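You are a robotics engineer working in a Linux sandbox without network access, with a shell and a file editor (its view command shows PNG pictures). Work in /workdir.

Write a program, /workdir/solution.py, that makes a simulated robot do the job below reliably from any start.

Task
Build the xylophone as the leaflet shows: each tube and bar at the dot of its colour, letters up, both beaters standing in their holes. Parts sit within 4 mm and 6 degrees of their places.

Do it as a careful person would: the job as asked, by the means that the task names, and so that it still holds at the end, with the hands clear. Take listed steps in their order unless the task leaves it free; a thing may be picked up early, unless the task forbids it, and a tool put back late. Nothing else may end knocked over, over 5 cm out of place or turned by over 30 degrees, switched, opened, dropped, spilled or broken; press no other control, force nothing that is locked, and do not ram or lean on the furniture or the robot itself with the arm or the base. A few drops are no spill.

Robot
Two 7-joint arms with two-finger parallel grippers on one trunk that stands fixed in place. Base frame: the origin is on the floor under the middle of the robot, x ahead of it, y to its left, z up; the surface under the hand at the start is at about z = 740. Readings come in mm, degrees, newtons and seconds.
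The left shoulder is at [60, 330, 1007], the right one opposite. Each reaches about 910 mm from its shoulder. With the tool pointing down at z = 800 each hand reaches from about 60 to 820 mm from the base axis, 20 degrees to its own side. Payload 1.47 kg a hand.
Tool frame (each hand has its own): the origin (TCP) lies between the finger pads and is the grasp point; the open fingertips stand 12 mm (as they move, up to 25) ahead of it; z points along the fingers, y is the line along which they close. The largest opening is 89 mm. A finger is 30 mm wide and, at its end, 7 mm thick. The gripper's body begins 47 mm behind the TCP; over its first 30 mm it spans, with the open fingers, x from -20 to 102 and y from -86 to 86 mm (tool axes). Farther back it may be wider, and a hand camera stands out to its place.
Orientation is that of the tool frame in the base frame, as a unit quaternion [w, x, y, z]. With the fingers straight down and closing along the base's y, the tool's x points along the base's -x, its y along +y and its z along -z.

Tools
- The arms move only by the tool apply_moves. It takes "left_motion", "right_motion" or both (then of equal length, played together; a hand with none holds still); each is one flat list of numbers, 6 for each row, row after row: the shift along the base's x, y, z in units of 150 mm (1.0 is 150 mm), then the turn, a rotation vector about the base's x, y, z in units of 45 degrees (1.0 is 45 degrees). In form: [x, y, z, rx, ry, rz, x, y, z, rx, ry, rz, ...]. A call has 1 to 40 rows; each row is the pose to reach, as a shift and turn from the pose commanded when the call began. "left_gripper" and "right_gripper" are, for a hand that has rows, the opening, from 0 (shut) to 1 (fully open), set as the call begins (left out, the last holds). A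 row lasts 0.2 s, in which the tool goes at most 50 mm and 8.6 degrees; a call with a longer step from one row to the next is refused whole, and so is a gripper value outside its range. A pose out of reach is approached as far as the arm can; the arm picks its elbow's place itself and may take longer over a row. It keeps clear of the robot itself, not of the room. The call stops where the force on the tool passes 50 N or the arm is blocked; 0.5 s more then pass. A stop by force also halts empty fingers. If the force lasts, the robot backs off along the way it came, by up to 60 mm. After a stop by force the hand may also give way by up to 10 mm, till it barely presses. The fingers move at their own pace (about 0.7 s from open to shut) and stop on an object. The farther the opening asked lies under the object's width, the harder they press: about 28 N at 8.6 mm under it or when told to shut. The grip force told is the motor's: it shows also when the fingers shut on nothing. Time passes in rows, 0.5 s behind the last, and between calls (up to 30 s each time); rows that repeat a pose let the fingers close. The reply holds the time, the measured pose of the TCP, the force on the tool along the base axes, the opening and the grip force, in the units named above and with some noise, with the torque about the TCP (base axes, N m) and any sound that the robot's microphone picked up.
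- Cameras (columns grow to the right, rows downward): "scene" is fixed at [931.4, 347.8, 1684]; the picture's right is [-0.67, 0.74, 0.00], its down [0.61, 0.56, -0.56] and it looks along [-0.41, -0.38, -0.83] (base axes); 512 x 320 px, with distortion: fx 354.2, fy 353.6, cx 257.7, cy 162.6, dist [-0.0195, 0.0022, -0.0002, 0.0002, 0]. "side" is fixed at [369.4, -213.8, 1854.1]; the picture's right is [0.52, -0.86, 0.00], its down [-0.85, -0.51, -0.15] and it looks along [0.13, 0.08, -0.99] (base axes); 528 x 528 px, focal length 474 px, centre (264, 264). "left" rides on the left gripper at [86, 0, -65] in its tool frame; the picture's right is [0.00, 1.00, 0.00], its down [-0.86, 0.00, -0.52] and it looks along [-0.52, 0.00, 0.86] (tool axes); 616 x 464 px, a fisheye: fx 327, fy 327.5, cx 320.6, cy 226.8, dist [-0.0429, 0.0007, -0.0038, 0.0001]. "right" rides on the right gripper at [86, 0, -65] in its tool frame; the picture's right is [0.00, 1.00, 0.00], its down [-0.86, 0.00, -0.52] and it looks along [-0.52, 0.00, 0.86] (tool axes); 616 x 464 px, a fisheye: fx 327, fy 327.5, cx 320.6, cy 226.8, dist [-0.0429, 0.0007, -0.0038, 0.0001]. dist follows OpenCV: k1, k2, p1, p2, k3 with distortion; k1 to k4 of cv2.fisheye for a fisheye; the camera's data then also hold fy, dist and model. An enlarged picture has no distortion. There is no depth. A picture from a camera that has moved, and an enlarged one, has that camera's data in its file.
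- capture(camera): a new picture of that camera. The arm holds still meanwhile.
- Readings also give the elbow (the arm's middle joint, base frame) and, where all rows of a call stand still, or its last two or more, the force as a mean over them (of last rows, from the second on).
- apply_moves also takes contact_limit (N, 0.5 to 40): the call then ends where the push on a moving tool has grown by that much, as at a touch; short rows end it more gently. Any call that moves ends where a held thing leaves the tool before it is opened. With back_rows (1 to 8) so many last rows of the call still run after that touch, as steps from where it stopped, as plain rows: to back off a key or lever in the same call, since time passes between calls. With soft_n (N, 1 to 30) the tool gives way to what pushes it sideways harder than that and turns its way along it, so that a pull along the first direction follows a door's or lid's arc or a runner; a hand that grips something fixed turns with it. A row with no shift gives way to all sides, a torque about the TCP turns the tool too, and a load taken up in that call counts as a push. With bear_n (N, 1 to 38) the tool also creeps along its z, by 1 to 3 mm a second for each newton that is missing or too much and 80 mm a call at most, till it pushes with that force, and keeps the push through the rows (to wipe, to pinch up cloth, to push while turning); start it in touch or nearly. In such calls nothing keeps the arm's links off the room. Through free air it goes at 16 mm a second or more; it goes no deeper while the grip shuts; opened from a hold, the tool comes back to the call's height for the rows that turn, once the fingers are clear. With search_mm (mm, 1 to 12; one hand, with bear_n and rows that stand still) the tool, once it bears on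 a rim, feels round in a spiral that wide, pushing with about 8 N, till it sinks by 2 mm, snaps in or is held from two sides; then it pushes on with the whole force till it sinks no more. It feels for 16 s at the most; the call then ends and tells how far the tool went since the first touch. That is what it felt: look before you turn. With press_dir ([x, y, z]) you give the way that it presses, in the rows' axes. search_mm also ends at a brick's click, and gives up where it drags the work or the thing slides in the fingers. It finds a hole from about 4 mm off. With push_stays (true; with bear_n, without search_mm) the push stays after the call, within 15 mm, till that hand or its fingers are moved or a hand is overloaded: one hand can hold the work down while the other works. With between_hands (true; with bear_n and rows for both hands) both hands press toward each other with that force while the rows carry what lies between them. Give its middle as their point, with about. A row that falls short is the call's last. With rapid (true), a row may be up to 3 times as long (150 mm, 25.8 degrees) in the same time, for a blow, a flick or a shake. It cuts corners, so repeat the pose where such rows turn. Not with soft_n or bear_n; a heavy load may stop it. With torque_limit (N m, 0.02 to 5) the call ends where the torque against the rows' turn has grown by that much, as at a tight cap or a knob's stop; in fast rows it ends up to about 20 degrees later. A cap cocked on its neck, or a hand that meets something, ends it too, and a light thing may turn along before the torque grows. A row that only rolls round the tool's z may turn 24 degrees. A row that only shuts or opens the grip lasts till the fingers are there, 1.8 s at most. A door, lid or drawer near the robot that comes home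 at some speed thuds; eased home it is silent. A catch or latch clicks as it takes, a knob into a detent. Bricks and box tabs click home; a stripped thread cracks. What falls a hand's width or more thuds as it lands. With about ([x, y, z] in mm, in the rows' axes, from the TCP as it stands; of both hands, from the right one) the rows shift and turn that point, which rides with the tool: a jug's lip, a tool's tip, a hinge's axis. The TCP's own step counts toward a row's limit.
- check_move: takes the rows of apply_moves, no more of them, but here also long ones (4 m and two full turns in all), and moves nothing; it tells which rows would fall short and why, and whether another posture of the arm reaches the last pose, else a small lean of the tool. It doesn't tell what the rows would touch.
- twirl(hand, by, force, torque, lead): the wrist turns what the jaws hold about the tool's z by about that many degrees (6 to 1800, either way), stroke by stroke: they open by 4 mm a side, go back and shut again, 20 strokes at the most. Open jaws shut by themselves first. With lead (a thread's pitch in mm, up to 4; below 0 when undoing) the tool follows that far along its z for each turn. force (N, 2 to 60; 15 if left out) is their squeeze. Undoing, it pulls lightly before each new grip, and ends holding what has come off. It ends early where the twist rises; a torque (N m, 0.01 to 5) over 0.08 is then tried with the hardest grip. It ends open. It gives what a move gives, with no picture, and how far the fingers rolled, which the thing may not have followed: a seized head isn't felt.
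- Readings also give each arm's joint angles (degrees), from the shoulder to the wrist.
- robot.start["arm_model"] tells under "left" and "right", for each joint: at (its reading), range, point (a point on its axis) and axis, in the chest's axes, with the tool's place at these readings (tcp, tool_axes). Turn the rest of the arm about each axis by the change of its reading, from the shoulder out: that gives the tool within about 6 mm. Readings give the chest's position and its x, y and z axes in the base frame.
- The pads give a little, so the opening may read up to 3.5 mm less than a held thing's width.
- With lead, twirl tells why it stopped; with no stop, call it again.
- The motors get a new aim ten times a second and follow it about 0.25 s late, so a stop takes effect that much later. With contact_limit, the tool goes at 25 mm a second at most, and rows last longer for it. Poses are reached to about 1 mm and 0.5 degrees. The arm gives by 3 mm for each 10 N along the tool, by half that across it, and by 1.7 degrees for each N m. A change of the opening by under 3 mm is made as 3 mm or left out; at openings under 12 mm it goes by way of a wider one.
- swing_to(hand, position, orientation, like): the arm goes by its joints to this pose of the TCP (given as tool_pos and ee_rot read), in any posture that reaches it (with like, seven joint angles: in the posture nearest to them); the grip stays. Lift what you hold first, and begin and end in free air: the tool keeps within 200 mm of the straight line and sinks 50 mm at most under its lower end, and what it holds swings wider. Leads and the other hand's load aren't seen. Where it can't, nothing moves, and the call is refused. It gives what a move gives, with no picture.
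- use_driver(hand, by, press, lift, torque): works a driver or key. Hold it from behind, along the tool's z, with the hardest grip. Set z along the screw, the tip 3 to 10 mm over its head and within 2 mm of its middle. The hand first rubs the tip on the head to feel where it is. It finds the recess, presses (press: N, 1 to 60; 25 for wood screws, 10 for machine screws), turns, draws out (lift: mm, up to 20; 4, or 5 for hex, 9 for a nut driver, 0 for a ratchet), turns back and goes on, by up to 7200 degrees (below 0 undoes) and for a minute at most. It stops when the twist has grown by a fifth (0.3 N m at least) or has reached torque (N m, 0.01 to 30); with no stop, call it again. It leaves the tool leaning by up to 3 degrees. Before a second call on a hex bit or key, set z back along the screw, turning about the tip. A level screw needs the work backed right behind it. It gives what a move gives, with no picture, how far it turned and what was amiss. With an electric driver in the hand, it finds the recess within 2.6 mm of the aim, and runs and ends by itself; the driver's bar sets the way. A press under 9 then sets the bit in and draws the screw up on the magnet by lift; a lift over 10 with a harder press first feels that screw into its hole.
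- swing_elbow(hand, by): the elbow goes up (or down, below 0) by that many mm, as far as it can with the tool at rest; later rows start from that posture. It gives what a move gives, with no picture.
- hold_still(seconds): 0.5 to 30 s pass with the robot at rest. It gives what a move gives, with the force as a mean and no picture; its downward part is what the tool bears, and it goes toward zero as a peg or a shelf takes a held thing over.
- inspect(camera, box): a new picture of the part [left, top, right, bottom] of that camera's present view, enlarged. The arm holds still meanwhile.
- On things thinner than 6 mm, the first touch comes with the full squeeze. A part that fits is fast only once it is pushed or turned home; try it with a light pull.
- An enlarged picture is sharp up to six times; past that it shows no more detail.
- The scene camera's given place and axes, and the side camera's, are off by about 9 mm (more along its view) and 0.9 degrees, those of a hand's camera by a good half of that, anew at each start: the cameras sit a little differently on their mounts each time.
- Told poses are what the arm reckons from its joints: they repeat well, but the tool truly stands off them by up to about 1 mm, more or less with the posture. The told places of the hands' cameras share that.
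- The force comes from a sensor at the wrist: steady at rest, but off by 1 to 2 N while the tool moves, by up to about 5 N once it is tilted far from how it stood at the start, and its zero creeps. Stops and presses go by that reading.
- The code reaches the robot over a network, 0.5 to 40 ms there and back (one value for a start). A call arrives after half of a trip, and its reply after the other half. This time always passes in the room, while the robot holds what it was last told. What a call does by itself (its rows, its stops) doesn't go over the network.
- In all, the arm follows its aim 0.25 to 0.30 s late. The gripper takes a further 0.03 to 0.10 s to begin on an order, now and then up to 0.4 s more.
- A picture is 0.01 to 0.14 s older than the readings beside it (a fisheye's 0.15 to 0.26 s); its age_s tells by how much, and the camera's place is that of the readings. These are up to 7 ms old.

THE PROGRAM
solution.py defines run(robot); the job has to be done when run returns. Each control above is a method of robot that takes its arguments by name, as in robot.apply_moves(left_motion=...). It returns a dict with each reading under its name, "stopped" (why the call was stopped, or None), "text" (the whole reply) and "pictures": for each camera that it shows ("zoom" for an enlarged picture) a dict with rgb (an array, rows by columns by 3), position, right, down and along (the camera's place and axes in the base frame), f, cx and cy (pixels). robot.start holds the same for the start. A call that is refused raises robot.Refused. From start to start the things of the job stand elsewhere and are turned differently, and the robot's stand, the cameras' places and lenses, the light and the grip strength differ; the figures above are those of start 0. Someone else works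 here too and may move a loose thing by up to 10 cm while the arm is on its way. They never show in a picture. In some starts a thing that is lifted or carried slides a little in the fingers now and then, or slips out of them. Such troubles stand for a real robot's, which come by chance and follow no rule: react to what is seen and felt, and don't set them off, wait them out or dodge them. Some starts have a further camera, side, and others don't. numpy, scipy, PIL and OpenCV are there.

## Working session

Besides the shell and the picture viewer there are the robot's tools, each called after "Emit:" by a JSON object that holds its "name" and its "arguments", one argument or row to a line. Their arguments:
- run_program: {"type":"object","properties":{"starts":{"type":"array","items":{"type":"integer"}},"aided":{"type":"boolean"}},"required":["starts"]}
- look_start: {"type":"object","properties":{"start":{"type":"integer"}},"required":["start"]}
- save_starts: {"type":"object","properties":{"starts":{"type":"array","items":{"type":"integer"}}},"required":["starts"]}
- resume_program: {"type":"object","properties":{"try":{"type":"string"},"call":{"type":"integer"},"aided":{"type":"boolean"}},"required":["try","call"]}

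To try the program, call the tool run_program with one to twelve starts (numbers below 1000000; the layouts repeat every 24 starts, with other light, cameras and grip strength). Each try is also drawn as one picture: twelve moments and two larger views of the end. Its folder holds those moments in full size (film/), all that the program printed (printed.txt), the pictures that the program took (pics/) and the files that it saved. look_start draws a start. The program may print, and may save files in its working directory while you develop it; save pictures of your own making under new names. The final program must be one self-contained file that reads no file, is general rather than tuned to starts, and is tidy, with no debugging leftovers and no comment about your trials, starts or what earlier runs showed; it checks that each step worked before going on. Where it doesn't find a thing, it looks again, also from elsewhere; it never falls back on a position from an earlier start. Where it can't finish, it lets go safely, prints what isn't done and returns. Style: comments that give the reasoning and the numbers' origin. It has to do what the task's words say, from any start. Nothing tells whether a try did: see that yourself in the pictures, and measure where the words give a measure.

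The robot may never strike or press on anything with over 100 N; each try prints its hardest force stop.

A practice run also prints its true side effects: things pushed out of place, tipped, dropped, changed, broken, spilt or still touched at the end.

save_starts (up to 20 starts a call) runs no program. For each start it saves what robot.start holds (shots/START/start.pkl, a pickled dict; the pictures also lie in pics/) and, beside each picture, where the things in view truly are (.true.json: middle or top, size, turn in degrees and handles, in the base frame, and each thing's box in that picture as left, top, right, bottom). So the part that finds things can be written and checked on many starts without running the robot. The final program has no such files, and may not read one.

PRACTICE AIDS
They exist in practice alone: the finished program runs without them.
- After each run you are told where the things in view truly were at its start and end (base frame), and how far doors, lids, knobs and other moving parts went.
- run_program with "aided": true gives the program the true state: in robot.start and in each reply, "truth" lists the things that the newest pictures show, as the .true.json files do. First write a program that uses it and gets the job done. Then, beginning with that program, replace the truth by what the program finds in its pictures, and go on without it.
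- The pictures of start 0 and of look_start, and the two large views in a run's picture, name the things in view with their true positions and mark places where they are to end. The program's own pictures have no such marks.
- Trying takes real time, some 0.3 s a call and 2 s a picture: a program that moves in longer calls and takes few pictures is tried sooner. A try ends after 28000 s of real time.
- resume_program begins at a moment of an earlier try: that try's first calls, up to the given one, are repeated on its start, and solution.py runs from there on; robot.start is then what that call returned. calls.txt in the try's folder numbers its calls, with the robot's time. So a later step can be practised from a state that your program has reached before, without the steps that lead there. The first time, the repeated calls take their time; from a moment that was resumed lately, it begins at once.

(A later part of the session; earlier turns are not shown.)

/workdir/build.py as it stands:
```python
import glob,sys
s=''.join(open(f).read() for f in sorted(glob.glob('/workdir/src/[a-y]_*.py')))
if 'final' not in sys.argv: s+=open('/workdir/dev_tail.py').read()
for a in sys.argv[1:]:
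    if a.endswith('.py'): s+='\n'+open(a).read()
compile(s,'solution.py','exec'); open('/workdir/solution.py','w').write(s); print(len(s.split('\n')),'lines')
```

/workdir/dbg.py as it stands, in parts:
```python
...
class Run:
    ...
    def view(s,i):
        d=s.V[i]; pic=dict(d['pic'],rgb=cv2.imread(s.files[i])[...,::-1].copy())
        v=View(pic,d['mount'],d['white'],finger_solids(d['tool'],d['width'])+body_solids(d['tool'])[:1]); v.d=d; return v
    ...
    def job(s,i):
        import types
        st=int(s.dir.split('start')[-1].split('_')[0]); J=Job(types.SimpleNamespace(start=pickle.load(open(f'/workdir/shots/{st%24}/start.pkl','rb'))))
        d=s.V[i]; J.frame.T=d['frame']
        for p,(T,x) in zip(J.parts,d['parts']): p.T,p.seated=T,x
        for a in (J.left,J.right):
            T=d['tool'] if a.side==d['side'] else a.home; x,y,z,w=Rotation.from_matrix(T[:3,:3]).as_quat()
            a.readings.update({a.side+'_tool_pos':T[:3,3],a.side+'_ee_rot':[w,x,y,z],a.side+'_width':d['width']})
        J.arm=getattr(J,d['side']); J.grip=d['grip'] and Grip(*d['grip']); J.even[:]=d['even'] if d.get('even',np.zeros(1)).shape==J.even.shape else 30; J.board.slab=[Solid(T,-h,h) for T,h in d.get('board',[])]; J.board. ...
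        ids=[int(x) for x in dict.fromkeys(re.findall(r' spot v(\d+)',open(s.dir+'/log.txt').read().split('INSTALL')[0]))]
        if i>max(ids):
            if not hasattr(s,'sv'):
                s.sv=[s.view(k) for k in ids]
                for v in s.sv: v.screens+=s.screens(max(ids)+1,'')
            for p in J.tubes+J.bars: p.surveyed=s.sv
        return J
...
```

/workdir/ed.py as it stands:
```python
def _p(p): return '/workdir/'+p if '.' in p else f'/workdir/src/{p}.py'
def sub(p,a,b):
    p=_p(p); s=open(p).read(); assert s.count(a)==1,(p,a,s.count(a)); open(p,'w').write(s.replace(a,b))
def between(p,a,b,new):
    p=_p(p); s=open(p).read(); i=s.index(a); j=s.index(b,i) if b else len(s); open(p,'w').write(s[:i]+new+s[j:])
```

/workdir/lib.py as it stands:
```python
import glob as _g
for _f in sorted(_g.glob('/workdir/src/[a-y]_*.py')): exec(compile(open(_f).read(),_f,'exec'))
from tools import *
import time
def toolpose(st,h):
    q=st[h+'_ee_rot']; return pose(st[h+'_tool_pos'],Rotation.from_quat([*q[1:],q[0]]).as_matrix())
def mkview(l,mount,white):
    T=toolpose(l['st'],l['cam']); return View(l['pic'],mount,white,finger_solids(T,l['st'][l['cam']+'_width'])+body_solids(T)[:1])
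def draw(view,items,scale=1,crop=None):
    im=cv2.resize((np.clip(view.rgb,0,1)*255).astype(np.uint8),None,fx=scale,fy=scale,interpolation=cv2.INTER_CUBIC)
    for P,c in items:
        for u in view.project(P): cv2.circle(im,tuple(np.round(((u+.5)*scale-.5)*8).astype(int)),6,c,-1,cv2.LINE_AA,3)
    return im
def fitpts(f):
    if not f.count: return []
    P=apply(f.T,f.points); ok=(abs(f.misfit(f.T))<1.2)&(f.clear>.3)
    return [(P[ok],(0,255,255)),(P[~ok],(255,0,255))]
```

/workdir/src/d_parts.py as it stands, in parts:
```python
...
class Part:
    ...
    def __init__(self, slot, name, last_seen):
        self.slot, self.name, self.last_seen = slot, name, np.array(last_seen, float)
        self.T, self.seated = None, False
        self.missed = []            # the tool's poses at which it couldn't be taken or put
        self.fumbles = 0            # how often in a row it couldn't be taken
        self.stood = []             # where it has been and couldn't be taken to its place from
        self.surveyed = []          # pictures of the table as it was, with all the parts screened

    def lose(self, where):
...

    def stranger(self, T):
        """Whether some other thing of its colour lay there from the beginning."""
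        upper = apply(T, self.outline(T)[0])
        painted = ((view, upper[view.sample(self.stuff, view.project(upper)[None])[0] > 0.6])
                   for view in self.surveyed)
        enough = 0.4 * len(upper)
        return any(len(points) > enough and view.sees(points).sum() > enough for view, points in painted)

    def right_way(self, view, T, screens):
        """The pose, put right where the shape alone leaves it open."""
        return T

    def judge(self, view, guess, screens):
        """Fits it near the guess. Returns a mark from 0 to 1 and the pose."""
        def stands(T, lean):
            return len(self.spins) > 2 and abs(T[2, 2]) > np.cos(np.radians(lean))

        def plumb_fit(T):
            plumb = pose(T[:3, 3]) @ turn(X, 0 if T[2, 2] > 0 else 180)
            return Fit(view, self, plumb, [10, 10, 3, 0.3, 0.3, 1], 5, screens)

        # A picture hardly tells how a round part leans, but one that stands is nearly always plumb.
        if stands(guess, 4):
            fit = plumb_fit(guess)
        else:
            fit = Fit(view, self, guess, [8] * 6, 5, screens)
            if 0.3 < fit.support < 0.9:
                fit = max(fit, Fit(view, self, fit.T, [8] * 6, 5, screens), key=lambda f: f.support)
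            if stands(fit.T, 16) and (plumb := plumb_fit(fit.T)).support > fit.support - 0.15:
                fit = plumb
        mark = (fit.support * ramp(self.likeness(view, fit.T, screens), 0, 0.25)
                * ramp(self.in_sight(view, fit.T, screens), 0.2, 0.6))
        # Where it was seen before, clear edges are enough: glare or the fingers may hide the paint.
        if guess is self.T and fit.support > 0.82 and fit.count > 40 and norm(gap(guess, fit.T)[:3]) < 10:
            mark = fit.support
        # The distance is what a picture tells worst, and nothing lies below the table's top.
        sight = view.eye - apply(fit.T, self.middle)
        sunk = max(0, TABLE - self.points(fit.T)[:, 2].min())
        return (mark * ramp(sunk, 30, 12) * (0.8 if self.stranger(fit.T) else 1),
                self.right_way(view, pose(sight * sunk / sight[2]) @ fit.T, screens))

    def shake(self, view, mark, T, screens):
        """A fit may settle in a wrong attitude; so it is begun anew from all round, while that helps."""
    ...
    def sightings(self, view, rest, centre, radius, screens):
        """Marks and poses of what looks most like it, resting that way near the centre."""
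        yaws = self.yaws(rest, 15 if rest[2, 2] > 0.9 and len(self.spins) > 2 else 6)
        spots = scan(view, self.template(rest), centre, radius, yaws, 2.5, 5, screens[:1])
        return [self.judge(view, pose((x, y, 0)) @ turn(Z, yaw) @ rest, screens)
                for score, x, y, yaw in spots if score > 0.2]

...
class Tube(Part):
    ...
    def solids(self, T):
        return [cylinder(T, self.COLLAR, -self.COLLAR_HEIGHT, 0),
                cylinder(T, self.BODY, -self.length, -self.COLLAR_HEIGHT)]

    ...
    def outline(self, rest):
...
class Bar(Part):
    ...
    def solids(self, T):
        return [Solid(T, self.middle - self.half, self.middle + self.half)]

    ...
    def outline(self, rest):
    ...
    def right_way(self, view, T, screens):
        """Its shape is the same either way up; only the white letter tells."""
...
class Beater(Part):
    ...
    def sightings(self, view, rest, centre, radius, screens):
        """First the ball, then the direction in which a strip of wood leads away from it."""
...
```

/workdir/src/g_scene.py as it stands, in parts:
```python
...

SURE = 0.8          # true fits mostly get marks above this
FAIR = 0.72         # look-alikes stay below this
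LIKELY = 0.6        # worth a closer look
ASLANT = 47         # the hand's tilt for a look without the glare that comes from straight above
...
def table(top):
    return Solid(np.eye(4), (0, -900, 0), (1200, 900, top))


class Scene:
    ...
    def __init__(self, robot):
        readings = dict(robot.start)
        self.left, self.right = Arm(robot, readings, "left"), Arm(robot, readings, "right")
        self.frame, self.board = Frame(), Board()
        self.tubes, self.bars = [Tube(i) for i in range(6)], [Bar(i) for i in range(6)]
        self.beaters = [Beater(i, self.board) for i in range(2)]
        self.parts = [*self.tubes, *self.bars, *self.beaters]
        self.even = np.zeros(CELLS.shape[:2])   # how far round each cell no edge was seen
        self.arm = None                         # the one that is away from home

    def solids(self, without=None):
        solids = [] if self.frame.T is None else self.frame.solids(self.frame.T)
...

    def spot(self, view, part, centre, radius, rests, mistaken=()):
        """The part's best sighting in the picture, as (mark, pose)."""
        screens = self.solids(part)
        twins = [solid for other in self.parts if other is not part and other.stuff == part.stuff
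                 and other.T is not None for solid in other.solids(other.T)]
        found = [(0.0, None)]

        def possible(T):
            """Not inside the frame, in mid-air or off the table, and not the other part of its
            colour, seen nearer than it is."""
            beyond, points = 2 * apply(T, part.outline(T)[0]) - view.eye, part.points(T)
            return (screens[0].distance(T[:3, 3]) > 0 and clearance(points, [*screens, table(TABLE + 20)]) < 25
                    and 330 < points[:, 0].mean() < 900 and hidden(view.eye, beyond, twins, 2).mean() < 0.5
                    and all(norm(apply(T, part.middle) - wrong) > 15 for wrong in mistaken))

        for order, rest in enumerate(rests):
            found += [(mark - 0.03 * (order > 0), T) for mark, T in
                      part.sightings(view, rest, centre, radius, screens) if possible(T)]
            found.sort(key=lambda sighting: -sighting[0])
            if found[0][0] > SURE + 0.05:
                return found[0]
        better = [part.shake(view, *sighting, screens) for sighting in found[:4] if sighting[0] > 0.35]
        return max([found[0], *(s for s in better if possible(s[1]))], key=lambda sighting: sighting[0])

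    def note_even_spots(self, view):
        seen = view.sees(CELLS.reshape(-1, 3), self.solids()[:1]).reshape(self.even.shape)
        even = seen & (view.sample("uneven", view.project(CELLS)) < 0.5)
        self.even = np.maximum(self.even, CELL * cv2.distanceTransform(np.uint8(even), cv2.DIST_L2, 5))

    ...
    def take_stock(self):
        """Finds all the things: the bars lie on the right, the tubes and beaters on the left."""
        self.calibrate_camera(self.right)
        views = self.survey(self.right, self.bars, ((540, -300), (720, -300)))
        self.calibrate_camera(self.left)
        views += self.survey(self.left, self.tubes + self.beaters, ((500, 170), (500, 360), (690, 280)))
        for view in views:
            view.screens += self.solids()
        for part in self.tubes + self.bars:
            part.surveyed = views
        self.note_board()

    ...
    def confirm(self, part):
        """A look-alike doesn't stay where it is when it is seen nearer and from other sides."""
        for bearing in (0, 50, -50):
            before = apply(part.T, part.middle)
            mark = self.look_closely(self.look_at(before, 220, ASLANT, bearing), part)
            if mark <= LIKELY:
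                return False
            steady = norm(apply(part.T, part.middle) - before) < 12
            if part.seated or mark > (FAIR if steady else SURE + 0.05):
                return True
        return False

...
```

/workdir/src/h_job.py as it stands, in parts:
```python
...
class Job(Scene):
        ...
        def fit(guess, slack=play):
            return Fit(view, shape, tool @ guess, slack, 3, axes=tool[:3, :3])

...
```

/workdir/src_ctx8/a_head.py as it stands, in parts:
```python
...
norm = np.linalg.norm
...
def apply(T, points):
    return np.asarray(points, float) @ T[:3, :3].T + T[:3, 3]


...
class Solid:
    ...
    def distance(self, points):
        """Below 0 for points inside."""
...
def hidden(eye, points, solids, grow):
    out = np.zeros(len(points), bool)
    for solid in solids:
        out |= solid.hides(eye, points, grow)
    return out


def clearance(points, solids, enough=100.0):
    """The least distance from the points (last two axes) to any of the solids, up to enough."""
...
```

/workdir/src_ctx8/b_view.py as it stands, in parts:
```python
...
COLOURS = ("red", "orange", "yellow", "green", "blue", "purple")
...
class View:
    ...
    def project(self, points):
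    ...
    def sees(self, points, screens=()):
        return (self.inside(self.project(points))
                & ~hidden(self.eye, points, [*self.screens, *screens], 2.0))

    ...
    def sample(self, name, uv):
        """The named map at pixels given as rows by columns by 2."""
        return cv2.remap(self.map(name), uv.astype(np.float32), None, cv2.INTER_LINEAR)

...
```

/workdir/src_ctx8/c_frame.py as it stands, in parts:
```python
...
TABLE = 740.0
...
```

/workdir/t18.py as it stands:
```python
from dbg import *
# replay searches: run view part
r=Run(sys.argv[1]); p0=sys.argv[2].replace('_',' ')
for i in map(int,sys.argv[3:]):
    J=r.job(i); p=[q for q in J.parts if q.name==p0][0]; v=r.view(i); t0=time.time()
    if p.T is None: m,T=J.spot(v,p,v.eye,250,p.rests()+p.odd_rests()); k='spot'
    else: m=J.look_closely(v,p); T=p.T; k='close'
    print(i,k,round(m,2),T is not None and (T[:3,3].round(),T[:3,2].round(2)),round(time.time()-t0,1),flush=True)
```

```bash
cd /workdir && export OMP_NUM_THREADS=1; python3 - <<'E'
from ed import *
sub('d_parts','enough = 0.4 * len(upper)','enough = 0.15 * len(upper)')
E
python3 t18.py 021_start29 orange_tube 24; cat t30.py | head -30
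cat > t34.py <<'E'
# how often is a true fallen part taken for a stranger?
from dbg import *
n=k=0
for d in sorted(glob.glob('runs/021_*')+glob.glob('runs/020_*')+glob.glob('runs/019_*')):
    r=Run(d[5:]); L=open(d+'/log.txt').read()
    name=None
    for l in L.split('\n'):
        if l.startswith('INSTALL'): name=' '.join(l.split()[1:3])
        m=re.match(r' close v(\d+) ([\d.]+) \[',l)
        if m and 'beater' not in name:
            i=int(m[1])
            if i+1>=len(r.V): continue
            J=r.job(i+1); p=[q for q in J.parts if q.name==name][0]
            if p.T is None: continue
            n+=1
            if p.stranger(p.T): k+=1; print(d[5:],name,l)
print(n,k)
E
python3 t34.py
```

```text
24 spot 0.67 (array([528., 542., 755.]), array([ 0.02,  0.53, -0.85])) 25.6
from dbg import *
import re,sys
# marks of logged close looks / spots for parts matching a pattern
pat=sys.argv[1]; out={}
for d in sorted(glob.glob('runs/01[6-9]*')):
    name=os.path.basename(d); r=Run(name); cur=None
    for l in open(d+'/log.txt'):
        m=re.match(r'INSTALL (.*) call',l)
        if m: cur=m[1]
        m=re.match(r' close v(\d+) ([\d.]+) \[([-\d ]+)\]',l); k='close'
        if m: i,mk,pos,pn=m[1],m[2],m[3],cur
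        else:
            m=re.match(r' (SPOT|spot) v(\d+) (\w+ \w+) ([\d.]+) \[([-\d ]+)\]',l); k='spot'
            if not m: continue
            i,pn,mk,pos=m[2],m[3],m[4],m[5]
        if not re.search(pat,pn) or float(mk)<0.6: continue
        i=int(i); p=BY[pn]; pos=np.array(pos.split(),float)
        fs=[f for f in r.F if f[0]==i and f[1]==pn and norm(f[2][:3,3]-pos)<14]
        if not fs: continue
        T=max(fs,key=lambda f:f[3])[2]; v=r.view(i)
        mark,T2=p.judge(v,T,r.screens(i,pn))
        out[(name,i,pn,k,tuple(pos))]=(mark,T2)
pickle.dump(out,open(sys.argv[2],'wb')); print(len(out))
019_start58 orange tube  close v31 0.93 [609 177 757] err[-1 0 0] tilt87/87
019_start62 orange tube  close v52 0.67 [516 646 756] err[-169 262 -24] tilt94/0
019_start62 orange tube  close v53 0.69 [517 728 756] err[-168 345 -26] tilt91/0
019_start62 purple tube  close v92 0.88 [564 231 786] err[0 1 4] tilt0/0
019_start71 red bar  close v69 0.98 [638 -358 766] err[0 -1 -1] tilt1/0
019_start71 orange bar  close v74 0.95 [829 -303 765] err[0 -1 1] tilt6/6
019_start71 orange bar  close v75 0.98 [829 -303 764] err[0 0 0] tilt6/6
019_start71 purple bar  close v96 0.99 [744 -326 767] err[-1 -1 0] tilt7/6
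020_start82 orange bar  close v49 0.89 [793 -364 761] 
020_start83 red tube  close v20 0.83 [705 428 830] 
020_start95 orange bar  close v47 0.92 [830 -302 764] 
021_start29 red tube  close v17 0.83 [651 375 829] err[0 1 -2] tilt0/0
021_start29 orange tube  close v25 0.79 [466 611 757] err[-47 281 -27] tilt89/0
021_start29 orange tube  close v26 0.75 [466 610 762] err[-46 279 -25] tilt83/0
021_start29 yellow bar  close v162 0.99 [465 -276 767] err[-1 1 0] tilt1/0
021_start33 red tube  close v17 0.85 [594 326 830] err[0 0 -1] tilt0/0
021_start33 blue tube  close v117 0.76 [654 469 753] err[279 91 2] tilt125/0
021_start33 blue tube  close v118 0.63 [571 523 772] err[175 123 17] tilt115/0
021_start33 blue tube  close v119 0.61 [699 507 773] err[303 104 8] tilt92/0
021_start33 blue tube  close v120 0.61 [415 407 748] err[27 39 5] tilt152/0
021_start33 blue tube  close v121 0.66 [649 473 759] err[277 96 2] tilt110/0
021_start33 blue tube  close v122 0.64 [706 504 763] err[310 102 -6] tilt83/0
021_start33 blue tube  close v124 0.67 [718 500 760] err[296 122 -7] tilt87/0
021_start33 blue tube  close v125 0.67 [665 471 766] err[295 93 1] tilt94/0
021_start33 blue tube  close v127 0.73 [664 469 758] err[294 92 -4] tilt98/0
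021_start33 blue tube  close v129 0.65 [707 451 769] err[311 99 1] tilt84/0
021_start33 blue tube  close v136 0.72 [545 468 788] err[175 90 23] tilt92/0
021_start33 blue tube  close v137 0.67 [548 463 792] err[177 84 25] tilt86/0
021_start33 blue tube  close v138 0.67 [548 473 769] err[177 96 7] tilt99/0
021_start33 blue tube  close v139 0.69 [695 503 771] err[298 101 4] tilt89/0
021_start33 blue tube  close v140 0.72 [696 501 782] err[300 99 13] tilt84/0
021_start33 blue tube  close v143 0.66 [696 464 771] err[275 89 5] tilt89/0
021_start33 blue tube  close v144 0.62 [700 465 773] err[280 86 15] tilt108/0
021_start58 orange bar  close v67 0.82 [793 -365 768] err[1 -2 8] tilt22/27
021_start62 green tube  close v47 0.77 [613 427 800] err[-2 2 -3] tilt0/0
021_start62 green bar  close v94 0.91 [691 -236 767] err[2 -2 0] tilt2/0
219 36
```

```bash
cd /workdir && export OMP_NUM_THREADS=1; python3 - <<'E'
from ed import *
sub('d_parts','''        self.surveyed = []          # pictures of the table as it was, with all the parts screened
''','')
between('d_parts','    def stranger(self, T):','    def right_way(self, view, T, screens):\n        """The pose, put','')
sub('d_parts',''' * (0.8 if self.stranger(fit.T) else 1)''','')
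sub('g_scene','''        for view in views:
            view.screens += self.solids()
        for part in self.tubes + self.bars:
            part.surveyed = views
''','''        self.surveyed, self.stock = views, self.solids()
''')
sub('g_scene','''        self.arm = None                         # the one that is away from home
''','''        self.arm = None                         # the one that is away from home
        self.surveyed, self.stock = [], []      # the table's first pictures, and all found in them
''')
between('g_scene','    def spot(self, view, part','    def note_even_spots','''    def stranger(self, part, T):
        """Whether some other thing of the part's colour has lain there from the beginning."""
        upper = apply(T, part.outline(T)[0])
        return part.stuff in COLOURS and any(
            ((view.sample(part.stuff, view.project(upper)[None]) > 0.6) & view.sees(upper)
             & ~hidden(view.eye, upper, self.stock, 15)).mean() > 0.15 for view in self.surveyed)

    def spot(self, view, part, centre, radius, rests, mistaken=()):
        """The part's best sighting in the picture, as (mark, pose)."""
        screens = self.solids(part)
        twins = [solid for other in self.parts if other is not part and other.stuff == part.stuff
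                 and other.T is not None for solid in other.solids(other.T)]

        def possible(T):
            """Not inside the frame, in mid-air or off the table, and not the other part of its
            colour, seen nearer than it is."""
            beyond, points = 2 * apply(T, part.outline(T)[0]) - view.eye, part.points(T)
            return (screens[0].distance(T[:3, 3]) > 0
                    and clearance(points, [*screens, table(TABLE + 20)]) < 25
                    and 330 < points[:, 0].mean() < 900
                    and hidden(view.eye, beyond, twins, 2).mean() < 0.5
                    and all(norm(apply(T, part.middle) - wrong) > 15 for wrong in mistaken))

        def weigh(sightings, handicap=0.0):
            return [(mark - handicap - 0.17 * (mark > 0.5 and self.stranger(part, T)), T)
                    for mark, T in sightings if possible(T)]

        found = [(0.0, None)]
        for order, rest in enumerate(rests):
            found += weigh(part.sightings(view, rest, centre, radius, screens), 0.03 * (order > 0))
            found.sort(key=lambda sighting: -sighting[0])
            if found[0][0] > CERTAIN:
                return found[0]
        better = weigh(part.shake(view, mark, T, screens) for mark, T in found[:4] if mark > 0.35)
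        return max([found[0], *better], key=lambda sighting: sighting[0])

''')
sub('g_scene','''            steady = norm(apply(part.T, part.middle) - before) < 12
            if part.seated or mark > (FAIR if steady else SURE + 0.05):
''','''            doubtful = norm(apply(part.T, part.middle) - before) > 12 or self.stranger(part, part.T)
            if part.seated or mark > (CERTAIN if doubtful else FAIR):
''')
sub('g_scene','''SURE = 0.8          # true fits mostly get marks above this
FAIR = 0.72         # look-alikes stay below this
''','''CERTAIN = 0.85      # a mark that not even a recorder's joint gets, which is much like a tube
SURE = 0.8          # true fits mostly get marks above this
FAIR = 0.72         # chance fits stay below this
''')
s=open('dbg.py').read()
s=s.replace("""                for v in s.sv: v.screens+=s.screens(max(ids)+1,'')
            for p in J.tubes+J.bars: p.surveyed=s.sv""","""            J.surveyed,J.stock=s.sv,s.screens(max(ids)+1,'')""")
open('dbg.py','w').write(s)
E
sed -i 's/p.stranger(p.T)/J.stranger(p,p.T)/' t34.py; python3 t34.py | grep -v "021_start33 blue"; python3 t18.py 021_start29 orange_tube 24
```

```text
019_start62 orange tube  close v52 0.67 [516 646 756] err[-169 262 -24] tilt94/0
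019_start62 orange tube  close v53 0.69 [517 728 756] err[-168 345 -26] tilt91/0
021_start29 orange tube  close v25 0.79 [466 611 757] err[-47 281 -27] tilt89/0
021_start29 orange tube  close v26 0.75 [466 610 762] err[-46 279 -25] tilt83/0
219 21
24 spot 0.66 (array([528., 542., 755.]), array([ 0.02,  0.53, -0.85])) 26.3
```

```bash
cd /workdir && python3 build.py
```

```text
2104 lines
```

Emit:
{"name": "run_program", "arguments": {
  "starts": [100,104,105,112,113,96,97,99,101,102,103,108]
}}

```text
start 100: the program ran to its end; ended at 685 s after 385 calls; force stops 0; side effects: none; picture: runs/022_start100/film.png
truly, at the start (base frame, mm): xylophone frame middle [557.0, 25.0, 810.0], turned -163.0 degrees; red resonator middle [585.0, 425.0, 788.0], turned -90.0 degrees; red bar middle [540.0, -222.0, 760.0], turned 176.0 degrees; orange resonator middle [570.0, 243.0, 778.0], turned 139.0 degrees; orange bar middle [714.0, -236.0, 760.0], turned 176.0 degrees; yellow resonator middle [659.0, 234.0, 774.0], turned -104.0 degrees; yellow bar middle [424.0, -213.0, 760.0], turned 176.0 degrees; green resonator middle [400.0, 474.0, 769.0], turned 94.0 degrees; green bar middle [598.0, -227.0, 760.0], turned 176.0 degrees; blue resonator middle [407.0, 291.0, 766.0], turned -177.0 degrees; blue bar middle [482.0, -218.0, 760.0], turned 176.0 degrees; purple resonator middle [492.0, 222.0, 761.0], turned -166.0 degrees; purple bar middle [656.0, -231.0, 760.0], turned 176.0 degrees; xylophone beater middle [657.0, 426.0, 838.0], turned -90.0 degrees; xylophone beater middle [655.0, 344.0, 838.0], turned -90.0 degrees; bar board middle [569.0, -225.0, 746.0], turned -94.0 degrees
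truly, at the end (base frame, mm): xylophone frame middle [557.0, 25.0, 810.0], turned -163.0 degrees; red resonator middle [689.0, 65.0, 809.0], turned -119.0 degrees; red bar middle [690.0, 65.0, 865.0], turned -163.0 degrees; orange resonator middle [645.0, 52.0, 814.0], turned -114.0 degrees; orange bar middle [646.0, 51.0, 865.0], turned -163.0 degrees; yellow resonator middle [601.0, 39.0, 818.0], turned -117.0 degrees; yellow bar middle [601.0, 39.0, 865.0], turned -165.0 degrees; green resonator middle [558.0, 26.0, 823.0], turned 36.0 degrees; green bar middle [558.0, 25.0, 865.0], turned -163.0 degrees; blue resonator middle [514.0, 12.0, 826.0], turned 155.0 degrees; blue bar middle [514.0, 12.0, 865.0], turned -164.0 degrees; purple resonator middle [469.0, -1.0, 830.0], turned -120.0 degrees; purple bar middle [469.0, -2.0, 865.0], turned -165.0 degrees; xylophone beater middle [405.0, 17.0, 883.0], turned -103.0 degrees; xylophone beater middle [429.0, -51.0, 883.0], turned -119.0 degrees; recorder foot joint middle [480.0, 580.0, 762.0], turned -90.0 degrees
The xylophone is built.

start 104: the program ran to its end; ended at 688 s after 376 calls; force stops 0; side effects: none; picture: runs/022_start104/film.png
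truly, at the start (base frame, mm): xylophone frame middle [475.0, -4.0, 810.0], turned -85.0 degrees; red resonator middle [554.0, 330.0, 788.0], turned -89.0 degrees; red bar middle [545.0, -317.0, 760.0], turned 179.0 degrees; orange resonator middle [615.0, 179.0, 778.0], turned 78.0 degrees; orange bar middle [719.0, -319.0, 760.0], turned 179.0 degrees; yellow resonator middle [555.0, 250.0, 779.0], turned -89.0 degrees; yellow bar middle [430.0, -332.0, 760.0], turned -9.0 degrees; green resonator middle [484.0, 329.0, 774.0], turned -89.0 degrees; green bar middle [603.0, -317.0, 760.0], turned 179.0 degrees; blue resonator middle [414.0, 328.0, 771.0], turned -89.0 degrees; blue bar middle [487.0, -316.0, 760.0], turned 179.0 degrees; purple resonator middle [671.0, 166.0, 761.0], turned 85.0 degrees; purple bar middle [661.0, -318.0, 760.0], turned 179.0 degrees; xylophone beater middle [623.0, 331.0, 837.0], turned -89.0 degrees; xylophone beater middle [625.0, 251.0, 837.0], turned -89.0 degrees; bar board middle [574.0, -317.0, 746.0], turned -91.0 degrees
truly, at the end (base frame, mm): xylophone frame middle [475.0, -4.0, 810.0], turned -85.0 degrees; red resonator middle [462.0, 134.0, 809.0], turned -115.0 degrees; red bar middle [462.0, 134.0, 865.0], turned 95.0 degrees; orange resonator middle [466.0, 88.0, 814.0], turned 84.0 degrees; orange bar middle [467.0, 87.0, 865.0], turned 95.0 degrees; yellow resonator middle [470.0, 43.0, 818.0], turned -100.0 degrees; yellow bar middle [470.0, 42.0, 865.0], turned -85.0 degrees; green resonator middle [475.0, -3.0, 823.0], turned -114.0 degrees; green bar middle [474.0, -4.0, 865.0], turned 95.0 degrees; blue resonator middle [478.0, -49.0, 826.0], turned -129.0 degrees; blue bar middle [479.0, -50.0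, 865.0], turned 96.0 degrees; purple resonator middle [483.0, -95.0, 830.0], turned 64.0 degrees; purple bar middle [483.0, -96.0, 865.0], turned 95.0 degrees; xylophone beater middle [454.0, -155.0, 883.0], turned -99.0 degrees; xylophone beater middle [524.0, -148.0, 883.0], turned -114.0 degrees; recorder foot joint middle [480.0, 480.0, 762.0], turned -90.0 degrees
The xylophone is built.

start 105: the program ran to its end; ended at 632 s after 367 calls; force stops 0; side effects: none; picture: runs/022_start105/film.png
truly, at the start (base frame, mm): xylophone frame middle [630.0, -1.0, 810.0], turned -110.0 degrees; red resonator middle [594.0, 326.0, 788.0], turned -90.0 degrees; red bar middle [531.0, -330.0, 760.0], turned 180.0 degrees; orange resonator middle [441.0, 190.0, 778.0], turned -54.0 degrees; orange bar middle [705.0, -330.0, 760.0], turned 180.0 degrees; yellow resonator middle [594.0, 246.0, 779.0], turned -90.0 degrees; yellow bar middle [415.0, -330.0, 760.0], turned 180.0 degrees; green resonator middle [524.0, 326.0, 774.0], turned -90.0 degrees; green bar middle [589.0, -330.0, 760.0], turned 180.0 degrees; blue resonator middle [396.0, 377.0, 766.0], turned -138.0 degrees; blue bar middle [472.0, -240.0, 754.0], turned 178.0 degrees; purple resonator middle [463.0, 127.0, 761.0], turned -49.0 degrees; purple bar middle [647.0, -330.0, 760.0], turned 180.0 degrees; xylophone beater middle [664.0, 326.0, 837.0], turned -90.0 degrees; xylophone beater middle [664.0, 246.0, 837.0], turned -90.0 degrees; bar board middle [560.0, -330.0, 746.0], turned -90.0 degrees
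truly, at the end (base frame, mm): xylophone frame middle [630.0, -1.0, 810.0], turned -110.0 degrees; red resonator middle [678.0, 128.0, 809.0], turned -110.0 degrees; red bar middle [678.0, 128.0, 865.0], turned -110.0 degrees; orange resonator middle [662.0, 84.0, 814.0], turned -61.0 degrees; orange bar middle [662.0, 84.0, 865.0], turned -110.0 degrees; yellow resonator middle [645.0, 42.0, 818.0], turned -110.0 degrees; yellow bar middle [646.0, 43.0, 865.0], turned -110.0 degrees; green resonator middle [630.0, -1.0, 823.0], turned -110.0 degrees; green bar middle [630.0, -2.0, 865.0], turned -110.0 degrees; blue resonator middle [614.0, -44.0, 826.0], turned -169.0 degrees; blue bar middle [614.0, -45.0, 865.0], turned -110.0 degrees; purple resonator middle [598.0, -88.0, 830.0], turned -65.0 degrees; purple bar middle [597.0, -88.0, 865.0], turned -110.0 degrees; xylophone beater middle [548.0, -128.0, 883.0], turned -95.0 degrees; xylophone beater middle [612.0, -151.0, 882.0], turned -155.0 degrees; recorder foot joint middle [480.0, 480.0, 762.0], turned -90.0 degrees
The xylophone is built.

start 112: the program ran to its end; ended at 682 s after 383 calls; force stops 0; side effects: none; picture: runs/022_start112/film.png
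truly, at the start (base frame, mm): xylophone frame middle [548.0, 5.0, 810.0], turned -166.0 degrees; red resonator middle [563.0, 410.0, 783.0], turned 28.0 degrees; red bar middle [529.0, -256.0, 760.0], turned -175.0 degrees; orange resonator middle [456.0, 172.0, 778.0], turned -21.0 degrees; orange bar middle [702.0, -242.0, 760.0], turned -175.0 degrees; yellow resonator middle [571.0, 183.0, 774.0], turned -163.0 degrees; yellow bar middle [413.0, -266.0, 760.0], turned -175.0 degrees; green resonator middle [483.0, 359.0, 774.0], turned -95.0 degrees; green bar middle [587.0, -252.0, 760.0], turned -175.0 degrees; blue resonator middle [413.0, 366.0, 771.0], turned -95.0 degrees; blue bar middle [471.0, -261.0, 760.0], turned -175.0 degrees; purple resonator middle [476.0, 280.0, 766.0], turned -95.0 degrees; purple bar middle [645.0, -247.0, 760.0], turned -175.0 degrees; xylophone beater middle [624.0, 349.0, 838.0], turned -95.0 degrees; xylophone beater middle [615.0, 267.0, 838.0], turned -95.0 degrees; bar board middle [558.0, -254.0, 746.0], turned -85.0 degrees
truly, at the end (base frame, mm): xylophone frame middle [548.0, 5.0, 810.0], turned -166.0 degrees; red resonator middle [682.0, 38.0, 809.0], turned -1.0 degrees; red bar middle [682.0, 38.0, 865.0], turned -166.0 degrees; orange resonator middle [638.0, 28.0, 814.0], turned 81.0 degrees; orange bar middle [638.0, 28.0, 865.0], turned -166.0 degrees; yellow resonator middle [593.0, 16.0, 818.0], turned -178.0 degrees; yellow bar middle [593.0, 17.0, 865.0], turned -166.0 degrees; green resonator middle [548.0, 6.0, 823.0], turned -128.0 degrees; green bar middle [549.0, 4.0, 865.0], turned -166.0 degrees; blue resonator middle [504.0, -7.0, 826.0], turned -143.0 degrees; blue bar middle [504.0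, -6.0, 865.0], turned -166.0 degrees; purple resonator middle [459.0, -17.0, 830.0], turned -68.0 degrees; purple bar middle [460.0, -17.0, 865.0], turned -166.0 degrees; xylophone beater middle [399.0, 2.0, 883.0], turned -111.0 degrees; xylophone beater middle [414.0, -67.0, 883.0], turned -126.0 degrees; recorder foot joint middle [480.0, 530.0, 762.0], turned -90.0 degrees
The xylophone is built.

start 113: the program ran to its end; ended at 596 s after 369 calls; force stops 0; side effects: none; picture: runs/022_start113/film.png
truly, at the start (base frame, mm): xylophone frame middle [556.0, -1.0, 810.0], turned 173.0 degrees; red resonator middle [585.0, 325.0, 788.0], turned -90.0 degrees; red bar middle [526.0, -270.0, 760.0], turned 168.0 degrees; orange resonator middle [465.0, 156.0, 778.0], turned -130.0 degrees; orange bar middle [715.0, -242.0, 757.0], turned -4.0 degrees; yellow resonator middle [558.0, 187.0, 774.0], turned -146.0 degrees; yellow bar middle [412.0, -246.0, 760.0], turned 168.0 degrees; green resonator middle [515.0, 325.0, 774.0], turned -90.0 degrees; green bar middle [583.0, -242.0, 759.0], turned 171.0 degrees; blue resonator middle [445.0, 325.0, 771.0], turned -90.0 degrees; blue bar middle [469.0, -258.0, 760.0], turned 168.0 degrees; purple resonator middle [515.0, 245.0, 766.0], turned -90.0 degrees; purple bar middle [639.0, -293.0, 760.0], turned 168.0 degrees; xylophone beater middle [655.0, 324.0, 838.0], turned -90.0 degrees; xylophone beater middle [655.0, 245.0, 837.0], turned -90.0 degrees; bar board middle [554.0, -276.0, 746.0], turned -102.0 degrees
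truly, at the end (base frame, mm): xylophone frame middle [556.0, -1.0, 810.0], turned 173.0 degrees; red resonator middle [693.0, -18.0, 809.0], turned -97.0 degrees; red bar middle [693.0, -17.0, 865.0], turned 173.0 degrees; orange resonator middle [648.0, -12.0, 814.0], turned -128.0 degrees; orange bar middle [648.0, -12.0, 865.0], turned -7.0 degrees; yellow resonator middle [602.0, -6.0, 818.0], turned -158.0 degrees; yellow bar middle [602.0, -7.0, 865.0], turned 173.0 degrees; green resonator middle [556.0, 0.0, 823.0], turned -97.0 degrees; green bar middle [556.0, -1.0, 865.0], turned 174.0 degrees; blue resonator middle [511.0, 5.0, 826.0], turned -97.0 degrees; blue bar middle [511.0, 5.0, 865.0], turned 172.0 degrees; purple resonator middle [464.0, 11.0, 830.0], turned -97.0 degrees; purple bar middle [465.0, 10.0, 865.0], turned 173.0 degrees; xylophone beater middle [417.0, 52.0, 883.0], turned -98.0 degrees; xylophone beater middle [406.0, -16.0, 882.0], turned -113.0 degrees; recorder foot joint middle [480.0, 480.0, 762.0], turned -90.0 degrees
The xylophone is built.

start 96: the program ran to its end; ended at 692 s after 391 calls; force stops 0; side effects: none; picture: runs/022_start96/film.png
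truly, at the start (base frame, mm): xylophone frame middle [599.0, -98.0, 810.0], turned 172.0 degrees; red resonator middle [635.0, 275.0, 788.0], turned -90.0 degrees; red bar middle [564.0, -357.0, 760.0], turned 176.0 degrees; orange resonator middle [513.0, 97.0, 778.0], turned 161.0 degrees; orange bar middle [745.0, -377.0, 760.0], turned -180.0 degrees; yellow resonator middle [635.0, 195.0, 779.0], turned -90.0 degrees; yellow bar middle [455.0, -379.0, 760.0], turned -180.0 degrees; green resonator middle [588.0, 329.0, 769.0], turned -123.0 degrees; green bar middle [629.0, -378.0, 760.0], turned -180.0 degrees; blue resonator middle [495.0, 275.0, 771.0], turned -90.0 degrees; blue bar middle [513.0, -379.0, 760.0], turned -180.0 degrees; purple resonator middle [647.0, 112.0, 761.0], turned -58.0 degrees; purple bar middle [687.0, -377.0, 760.0], turned -180.0 degrees; xylophone beater middle [707.0, 276.0, 838.0], turned -90.0 degrees; xylophone beater middle [705.0, 195.0, 838.0], turned -90.0 degrees; recorder middle joint middle [467.0, 505.0, 760.0], turned -90.0 degrees
truly, at the end (base frame, mm): xylophone frame middle [599.0, -98.0, 810.0], turned 172.0 degrees; red resonator middle [736.0, -116.0, 809.0], turned -98.0 degrees; red bar middle [736.0, -116.0, 865.0], turned 172.0 degrees; orange resonator middle [691.0, -110.0, 814.0], turned -171.0 degrees; orange bar middle [691.0, -109.0, 865.0], turned 172.0 degrees; yellow resonator middle [645.0, -103.0, 818.0], turned -8.0 degrees; yellow bar middle [644.0, -104.0, 865.0], turned 173.0 degrees; green resonator middle [600.0, -97.0, 823.0], turned -176.0 degrees; green bar middle [599.0, -99.0, 865.0], turned 173.0 degrees; blue resonator middle [553.0, -92.0, 826.0], turned -143.0 degrees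; blue bar middle [553.0, -93.0, 865.0], turned 172.0 degrees; purple resonator middle [508.0, -85.0, 830.0], turned -68.0 degrees; purple bar middle [508.0, -85.0, 865.0], turned 172.0 degrees; xylophone beater middle [449.0, -112.0, 882.0], turned -113.0 degrees; xylophone beater middle [459.0, -45.0, 883.0], turned -98.0 degrees; recorder middle joint middle [467.0, 505.0, 760.0], turned -90.0 degrees
purple tube: the fingers shut to 0 mm, not 33
The xylophone is built.

start 97: the program ran to its end; ended at 641 s after 364 calls; force stops 0; side effects: none; picture: runs/022_start97/film.png
truly, at the start (base frame, mm): xylophone frame middle [607.0, 10.0, 810.0], turned 17.0 degrees; red resonator middle [635.0, 325.0, 788.0], turned -90.0 degrees; red bar middle [581.0, -330.0, 760.0], turned -180.0 degrees; orange resonator middle [495.0, 245.0, 783.0], turned -90.0 degrees; orange bar middle [786.0, -350.0, 758.0], turned 21.0 degrees; yellow resonator middle [614.0, 178.0, 774.0], turned -179.0 degrees; yellow bar middle [465.0, -330.0, 760.0], turned -180.0 degrees; green resonator middle [446.0, 193.0, 769.0], turned 45.0 degrees; green bar middle [639.0, -330.0, 760.0], turned -180.0 degrees; blue resonator middle [445.0, 379.0, 766.0], turned 26.0 degrees; blue bar middle [523.0, -330.0, 760.0], turned -180.0 degrees; purple resonator middle [560.0, 184.0, 761.0], turned -13.0 degrees; purple bar middle [697.0, -330.0, 760.0], turned -180.0 degrees; xylophone beater middle [705.0, 325.0, 837.0], turned -90.0 degrees; xylophone beater middle [705.0, 245.0, 837.0], turned -90.0 degrees; tube board middle [595.0, 285.0, 762.0], turned -90.0 degrees
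truly, at the end (base frame, mm): xylophone frame middle [607.0, 10.0, 810.0], turned 17.0 degrees; red resonator middle [475.0, -30.0, 809.0], turned -133.0 degrees; red bar middle [475.0, -31.0, 865.0], turned -163.0 degrees; orange resonator middle [519.0, -17.0, 814.0], turned -103.0 degrees; orange bar middle [518.0, -17.0, 865.0], turned -163.0 degrees; yellow resonator middle [564.0, -4.0, 818.0], turned 167.0 degrees; yellow bar middle [564.0, -4.0, 865.0], turned -164.0 degrees; green resonator middle [608.0, 10.0, 823.0], turned 47.0 degrees; green bar middle [607.0, 10.0, 865.0], turned -163.0 degrees; blue resonator middle [651.0, 23.0, 826.0], turned -4.0 degrees; blue bar middle [652.0, 24.0, 865.0], turned -163.0 degrees; purple resonator middle [696.0, 36.0, 830.0], turned -11.0 degrees; purple bar middle [694.0, 38.0, 865.0], turned -164.0 degrees; xylophone beater middle [756.0, 18.0, 883.0], turned -148.0 degrees; xylophone beater middle [738.0, 86.0, 882.0], turned -103.0 degrees; recorder foot joint middle [529.0, 480.0, 762.0], turned -90.0 degrees
The xylophone is built.

start 99: the program ran to its end; ended at 645 s after 372 calls; force stops 0; side effects: none; picture: runs/022_start99/film.png
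truly, at the start (base frame, mm): xylophone frame middle [604.0, -9.0, 810.0], turned 32.0 degrees; red resonator middle [635.0, 325.0, 788.0], turned -90.0 degrees; red bar middle [572.0, -327.0, 760.0], turned 178.0 degrees; orange resonator middle [498.0, 188.0, 778.0], turned 134.0 degrees; orange bar middle [758.0, -268.0, 757.0], turned 166.0 degrees; yellow resonator middle [620.0, 179.0, 774.0], turned 104.0 degrees; yellow bar middle [456.0, -323.0, 760.0], turned 178.0 degrees; green resonator middle [565.0, 325.0, 774.0], turned -90.0 degrees; green bar middle [630.0, -329.0, 760.0], turned 178.0 degrees; blue resonator middle [495.0, 325.0, 771.0], turned -90.0 degrees; blue bar middle [514.0, -325.0, 760.0], turned 178.0 degrees; purple resonator middle [565.0, 245.0, 766.0], turned -90.0 degrees; purple bar middle [683.0, -293.0, 759.0], turned -176.0 degrees; xylophone beater middle [705.0, 325.0, 838.0], turned -90.0 degrees; xylophone beater middle [705.0, 245.0, 837.0], turned -90.0 degrees; recorder head joint middle [530.0, 597.0, 763.0], turned -90.0 degrees
truly, at the end (base frame, mm): xylophone frame middle [604.0, -9.0, 810.0], turned 32.0 degrees; red resonator middle [487.0, -82.0, 809.0], turned -118.0 degrees; red bar middle [487.0, -81.0, 865.0], turned -148.0 degrees; orange resonator middle [526.0, -58.0, 814.0], turned 122.0 degrees; orange bar middle [525.0, -58.0, 865.0], turned -148.0 degrees; yellow resonator middle [566.0, -33.0, 818.0], turned 91.0 degrees; yellow bar middle [565.0, -33.0, 865.0], turned -148.0 degrees; green resonator middle [604.0, -9.0, 823.0], turned -102.0 degrees; green bar middle [604.0, -9.0, 865.0], turned -148.0 degrees; blue resonator middle [643.0, 16.0, 826.0], turned -87.0 degrees; blue bar middle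 [643.0, 15.0, 865.0], turned -148.0 degrees; purple resonator middle [683.0, 40.0, 830.0], turned -88.0 degrees; purple bar middle [681.0, 40.0, 865.0], turned -148.0 degrees; xylophone beater middle [750.0, 39.0, 883.0], turned -89.0 degrees; xylophone beater middle [708.0, 99.0, 883.0], turned -103.0 degrees; recorder foot joint middle [530.0, 480.0, 762.0], turned -90.0 degrees
The xylophone is built.

start 101: the program ran to its end; ended at 706 s after 424 calls; force stops 0; side effects: none; picture: runs/022_start101/film.png
truly, at the start (base frame, mm): xylophone frame middle [601.0, -8.0, 810.0], turned 1.0 degrees; red resonator middle [652.0, 374.0, 788.0], turned -89.0 degrees; red bar middle [581.0, -280.0, 760.0], turned 180.0 degrees; orange resonator middle [513.0, 291.0, 783.0], turned -89.0 degrees; orange bar middle [773.0, -230.0, 758.0], turned -4.0 degrees; yellow resonator middle [663.0, 172.0, 774.0], turned -172.0 degrees; yellow bar middle [465.0, -280.0, 760.0], turned 180.0 degrees; green resonator middle [640.0, 427.0, 769.0], turned -133.0 degrees; green bar middle [639.0, -280.0, 760.0], turned 180.0 degrees; blue resonator middle [489.0, 425.0, 766.0], turned -108.0 degrees; blue bar middle [523.0, -280.0, 760.0], turned 180.0 degrees; purple resonator middle [580.0, 195.0, 761.0], turned -116.0 degrees; purple bar middle [697.0, -280.0, 760.0], turned 180.0 degrees; xylophone beater middle [723.0, 377.0, 838.0], turned -89.0 degrees; xylophone beater middle [723.0, 295.0, 838.0], turned -89.0 degrees; tube board middle [612.0, 333.0, 762.0], turned -89.0 degrees
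truly, at the end (base frame, mm): xylophone frame middle [601.0, -8.0, 810.0], turned 1.0 degrees; red resonator middle [462.0, -11.0, 809.0], turned -129.0 degrees; red bar middle [462.0, -12.0, 865.0], turned -178.0 degrees; orange resonator middle [509.0, -11.0, 814.0], turned -132.0 degrees; orange bar middle [508.0, -11.0, 865.0], turned 2.0 degrees; yellow resonator middle [555.0, -9.0, 818.0], turned 157.0 degrees; yellow bar middle [556.0, -10.0, 865.0], turned -178.0 degrees; green resonator middle [601.0, -8.0, 823.0], turned -178.0 degrees; green bar middle [600.0, -9.0, 865.0], turned -178.0 degrees; blue resonator middle [646.0, -8.0, 826.0], turned -172.0 degrees; blue bar middle [647.0, -7.0, 865.0], turned -178.0 degrees; purple resonator middle [693.0, -5.0, 830.0], turned 120.0 degrees; purple bar middle [693.0, -5.0, 865.0], turned -178.0 degrees; xylophone beater middle [750.0, -41.0, 883.0], turned -87.0 degrees; xylophone beater middle [747.0, 30.0, 882.0], turned -117.0 degrees; recorder foot joint middle [530.0, 530.0, 762.0], turned -90.0 degrees
blue bar: the right arm was stopped: stopped in row 7 (right hand): the held thing left the tool
blue bar: the right arm was stopped: stopped in row 5 (right hand): the held thing left the tool
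The xylophone is built.

start 102: the program ran to its end; ended at 642 s after 380 calls; force stops 0; side effects: none; picture: runs/022_start102/film.png
truly, at the start (base frame, mm): xylophone frame middle [674.0, -23.0, 810.0], turned -69.0 degrees; red resonator middle [635.0, 325.0, 788.0], turned -90.0 degrees; red bar middle [581.0, -330.0, 760.0], turned 180.0 degrees; orange resonator middle [493.0, 150.0, 778.0], turned 168.0 degrees; orange bar middle [755.0, -330.0, 760.0], turned 180.0 degrees; yellow resonator middle [635.0, 245.0, 779.0], turned -90.0 degrees; yellow bar middle [469.0, -280.0, 758.0], turned 4.0 degrees; green resonator middle [565.0, 325.0, 774.0], turned -90.0 degrees; green bar middle [639.0, -330.0, 760.0], turned 180.0 degrees; blue resonator middle [548.0, 381.0, 766.0], turned -9.0 degrees; blue bar middle [523.0, -330.0, 760.0], turned 180.0 degrees; purple resonator middle [565.0, 245.0, 766.0], turned -90.0 degrees; purple bar middle [697.0, -330.0, 760.0], turned 180.0 degrees; xylophone beater middle [707.0, 326.0, 838.0], turned -90.0 degrees; xylophone beater middle [705.0, 244.0, 838.0], turned -90.0 degrees; tube board middle [595.0, 285.0, 762.0], turned -90.0 degrees
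truly, at the end (base frame, mm): xylophone frame middle [674.0, -23.0, 810.0], turned -69.0 degrees; red resonator middle [624.0, 106.0, 809.0], turned -99.0 degrees; red bar middle [625.0, 105.0, 865.0], turned 111.0 degrees; orange resonator middle [641.0, 63.0, 814.0], turned 170.0 degrees; orange bar middle [641.0, 62.0, 865.0], turned 111.0 degrees; yellow resonator middle [658.0, 20.0, 818.0], turned -99.0 degrees; yellow bar middle [657.0, 21.0, 865.0], turned 111.0 degrees; green resonator middle [675.0, -23.0, 823.0], turned -99.0 degrees; green bar middle [674.0, -23.0, 865.0], turned 111.0 degrees; blue resonator middle [691.0, -65.0, 826.0], turned -22.0 degrees; blue bar middle [691.0, -65.0, 865.0], turned 111.0 degrees; purple resonator middle [708.0, -109.0, 830.0], turned -25.0 degrees; purple bar middle [707.0, -108.0, 865.0], turned 111.0 degrees; xylophone beater middle [697.0, -174.0, 883.0], turned -114.0 degrees; xylophone beater middle [760.0, -147.0, 882.0], turned -129.0 degrees; recorder foot joint middle [530.0, 480.0, 762.0], turned -90.0 degrees
The xylophone is built.

start 103: the program ran to its end; ended at 751 s after 418 calls; force stops 0; side effects: none; picture: runs/022_start103/film.png
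truly, at the start (base frame, mm): xylophone frame middle [612.0, -38.0, 810.0], turned 162.0 degrees; red resonator middle [445.0, 290.0, 783.0], turned -91.0 degrees; red bar middle [579.0, -302.0, 760.0], turned 174.0 degrees; orange resonator middle [536.0, 157.0, 778.0], turned -41.0 degrees; orange bar middle [752.0, -319.0, 760.0], turned 174.0 degrees; yellow resonator middle [595.0, 165.0, 774.0], turned -78.0 degrees; yellow bar middle [464.0, -291.0, 760.0], turned 174.0 degrees; green resonator middle [565.0, 325.0, 774.0], turned -90.0 degrees; green bar middle [637.0, -308.0, 760.0], turned 174.0 degrees; blue resonator middle [581.0, 382.0, 766.0], turned -100.0 degrees; blue bar middle [521.0, -297.0, 760.0], turned 174.0 degrees; purple resonator middle [565.0, 245.0, 766.0], turned -90.0 degrees; purple bar middle [694.0, -314.0, 760.0], turned 174.0 degrees; xylophone beater middle [707.0, 327.0, 838.0], turned -90.0 degrees; xylophone beater middle [705.0, 244.0, 838.0], turned -90.0 degrees; tube board middle [595.0, 285.0, 762.0], turned -90.0 degrees
truly, at the end (base frame, mm): xylophone frame middle [612.0, -38.0, 810.0], turned 162.0 degrees; red resonator middle [744.0, -82.0, 809.0], turned -80.0 degrees; red bar middle [744.0, -81.0, 865.0], turned 162.0 degrees; orange resonator middle [700.0, -67.0, 814.0], turned -28.0 degrees; orange bar middle [700.0, -67.0, 865.0], turned 162.0 degrees; yellow resonator middle [656.0, -52.0, 818.0], turned -82.0 degrees; yellow bar middle [655.0, -53.0, 865.0], turned -18.0 degrees; green resonator middle [612.0, -39.0, 823.0], turned -108.0 degrees; green bar middle [612.0, -38.0, 865.0], turned 162.0 degrees; blue resonator middle [569.0, -24.0, 826.0], turned -136.0 degrees; blue bar middle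 [570.0, -24.0, 865.0], turned 162.0 degrees; purple resonator middle [525.0, -11.0, 830.0], turned -106.0 degrees; purple bar middle [524.0, -10.0, 865.0], turned 162.0 degrees; xylophone beater middle [484.0, 40.0, 883.0], turned -93.0 degrees; xylophone beater middle [461.0, -26.0, 882.0], turned -108.0 degrees; recorder foot joint middle [529.0, 480.0, 762.0], turned -90.0 degrees
yellow bar: the right arm was stopped: stopped in row 9 (right hand): the held thing left the tool
The xylophone is built.

start 108: the program ran to its end; ended at 711 s after 380 calls; force stops 0; side effects: none; picture: runs/022_start108/film.png
truly, at the start (base frame, mm): xylophone frame middle [646.0, -81.0, 810.0], turned -169.0 degrees; red resonator middle [614.0, 326.0, 788.0], turned 72.0 degrees; red bar middle [649.0, -315.0, 760.0], turned -178.0 degrees; orange resonator middle [545.0, 245.0, 783.0], turned -90.0 degrees; orange bar middle [823.0, -310.0, 760.0], turned -178.0 degrees; yellow resonator middle [685.0, 245.0, 779.0], turned -90.0 degrees; yellow bar middle [533.0, -318.0, 760.0], turned -178.0 degrees; green resonator middle [496.0, 254.0, 769.0], turned -74.0 degrees; green bar middle [707.0, -313.0, 760.0], turned -178.0 degrees; blue resonator middle [684.0, 324.0, 771.0], turned -113.0 degrees; blue bar middle [591.0, -317.0, 760.0], turned -178.0 degrees; purple resonator middle [537.0, 132.0, 761.0], turned -77.0 degrees; purple bar middle [765.0, -311.0, 760.0], turned -178.0 degrees; xylophone beater middle [757.0, 327.0, 838.0], turned -90.0 degrees; xylophone beater middle [755.0, 245.0, 838.0], turned -90.0 degrees; recorder middle joint middle [517.0, 555.0, 760.0], turned -90.0 degrees
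truly, at the end (base frame, mm): xylophone frame middle [646.0, -81.0, 810.0], turned -169.0 degrees; red resonator middle [781.0, -55.0, 809.0], turned 117.0 degrees; red bar middle [782.0, -55.0, 865.0], turned 11.0 degrees; orange resonator middle [736.0, -63.0, 814.0], turned -19.0 degrees; orange bar middle [736.0, -63.0, 865.0], turned -169.0 degrees; yellow resonator middle [691.0, -72.0, 818.0], turned -124.0 degrees; yellow bar middle [692.0, -72.0, 865.0], turned -169.0 degrees; green resonator middle [647.0, -81.0, 823.0], turned -108.0 degrees; green bar middle [647.0, -80.0, 865.0], turned -169.0 degrees; blue resonator middle [601.0, -90.0, 826.0], turned -159.0 degrees; blue bar middle [601.0, -89.0, 865.0], turned -169.0 degrees; purple resonator middle [555.0, -99.0, 830.0], turned 160.0 degrees; purple bar middle [556.0, -99.0, 865.0], turned -169.0 degrees; xylophone beater middle [509.0, -145.0, 883.0], turned -109.0 degrees; xylophone beater middle [495.0, -73.0, 883.0], turned -94.0 degrees; recorder middle joint middle [517.0, 555.0, 760.0], turned -90.0 degrees
The xylophone is built.
```

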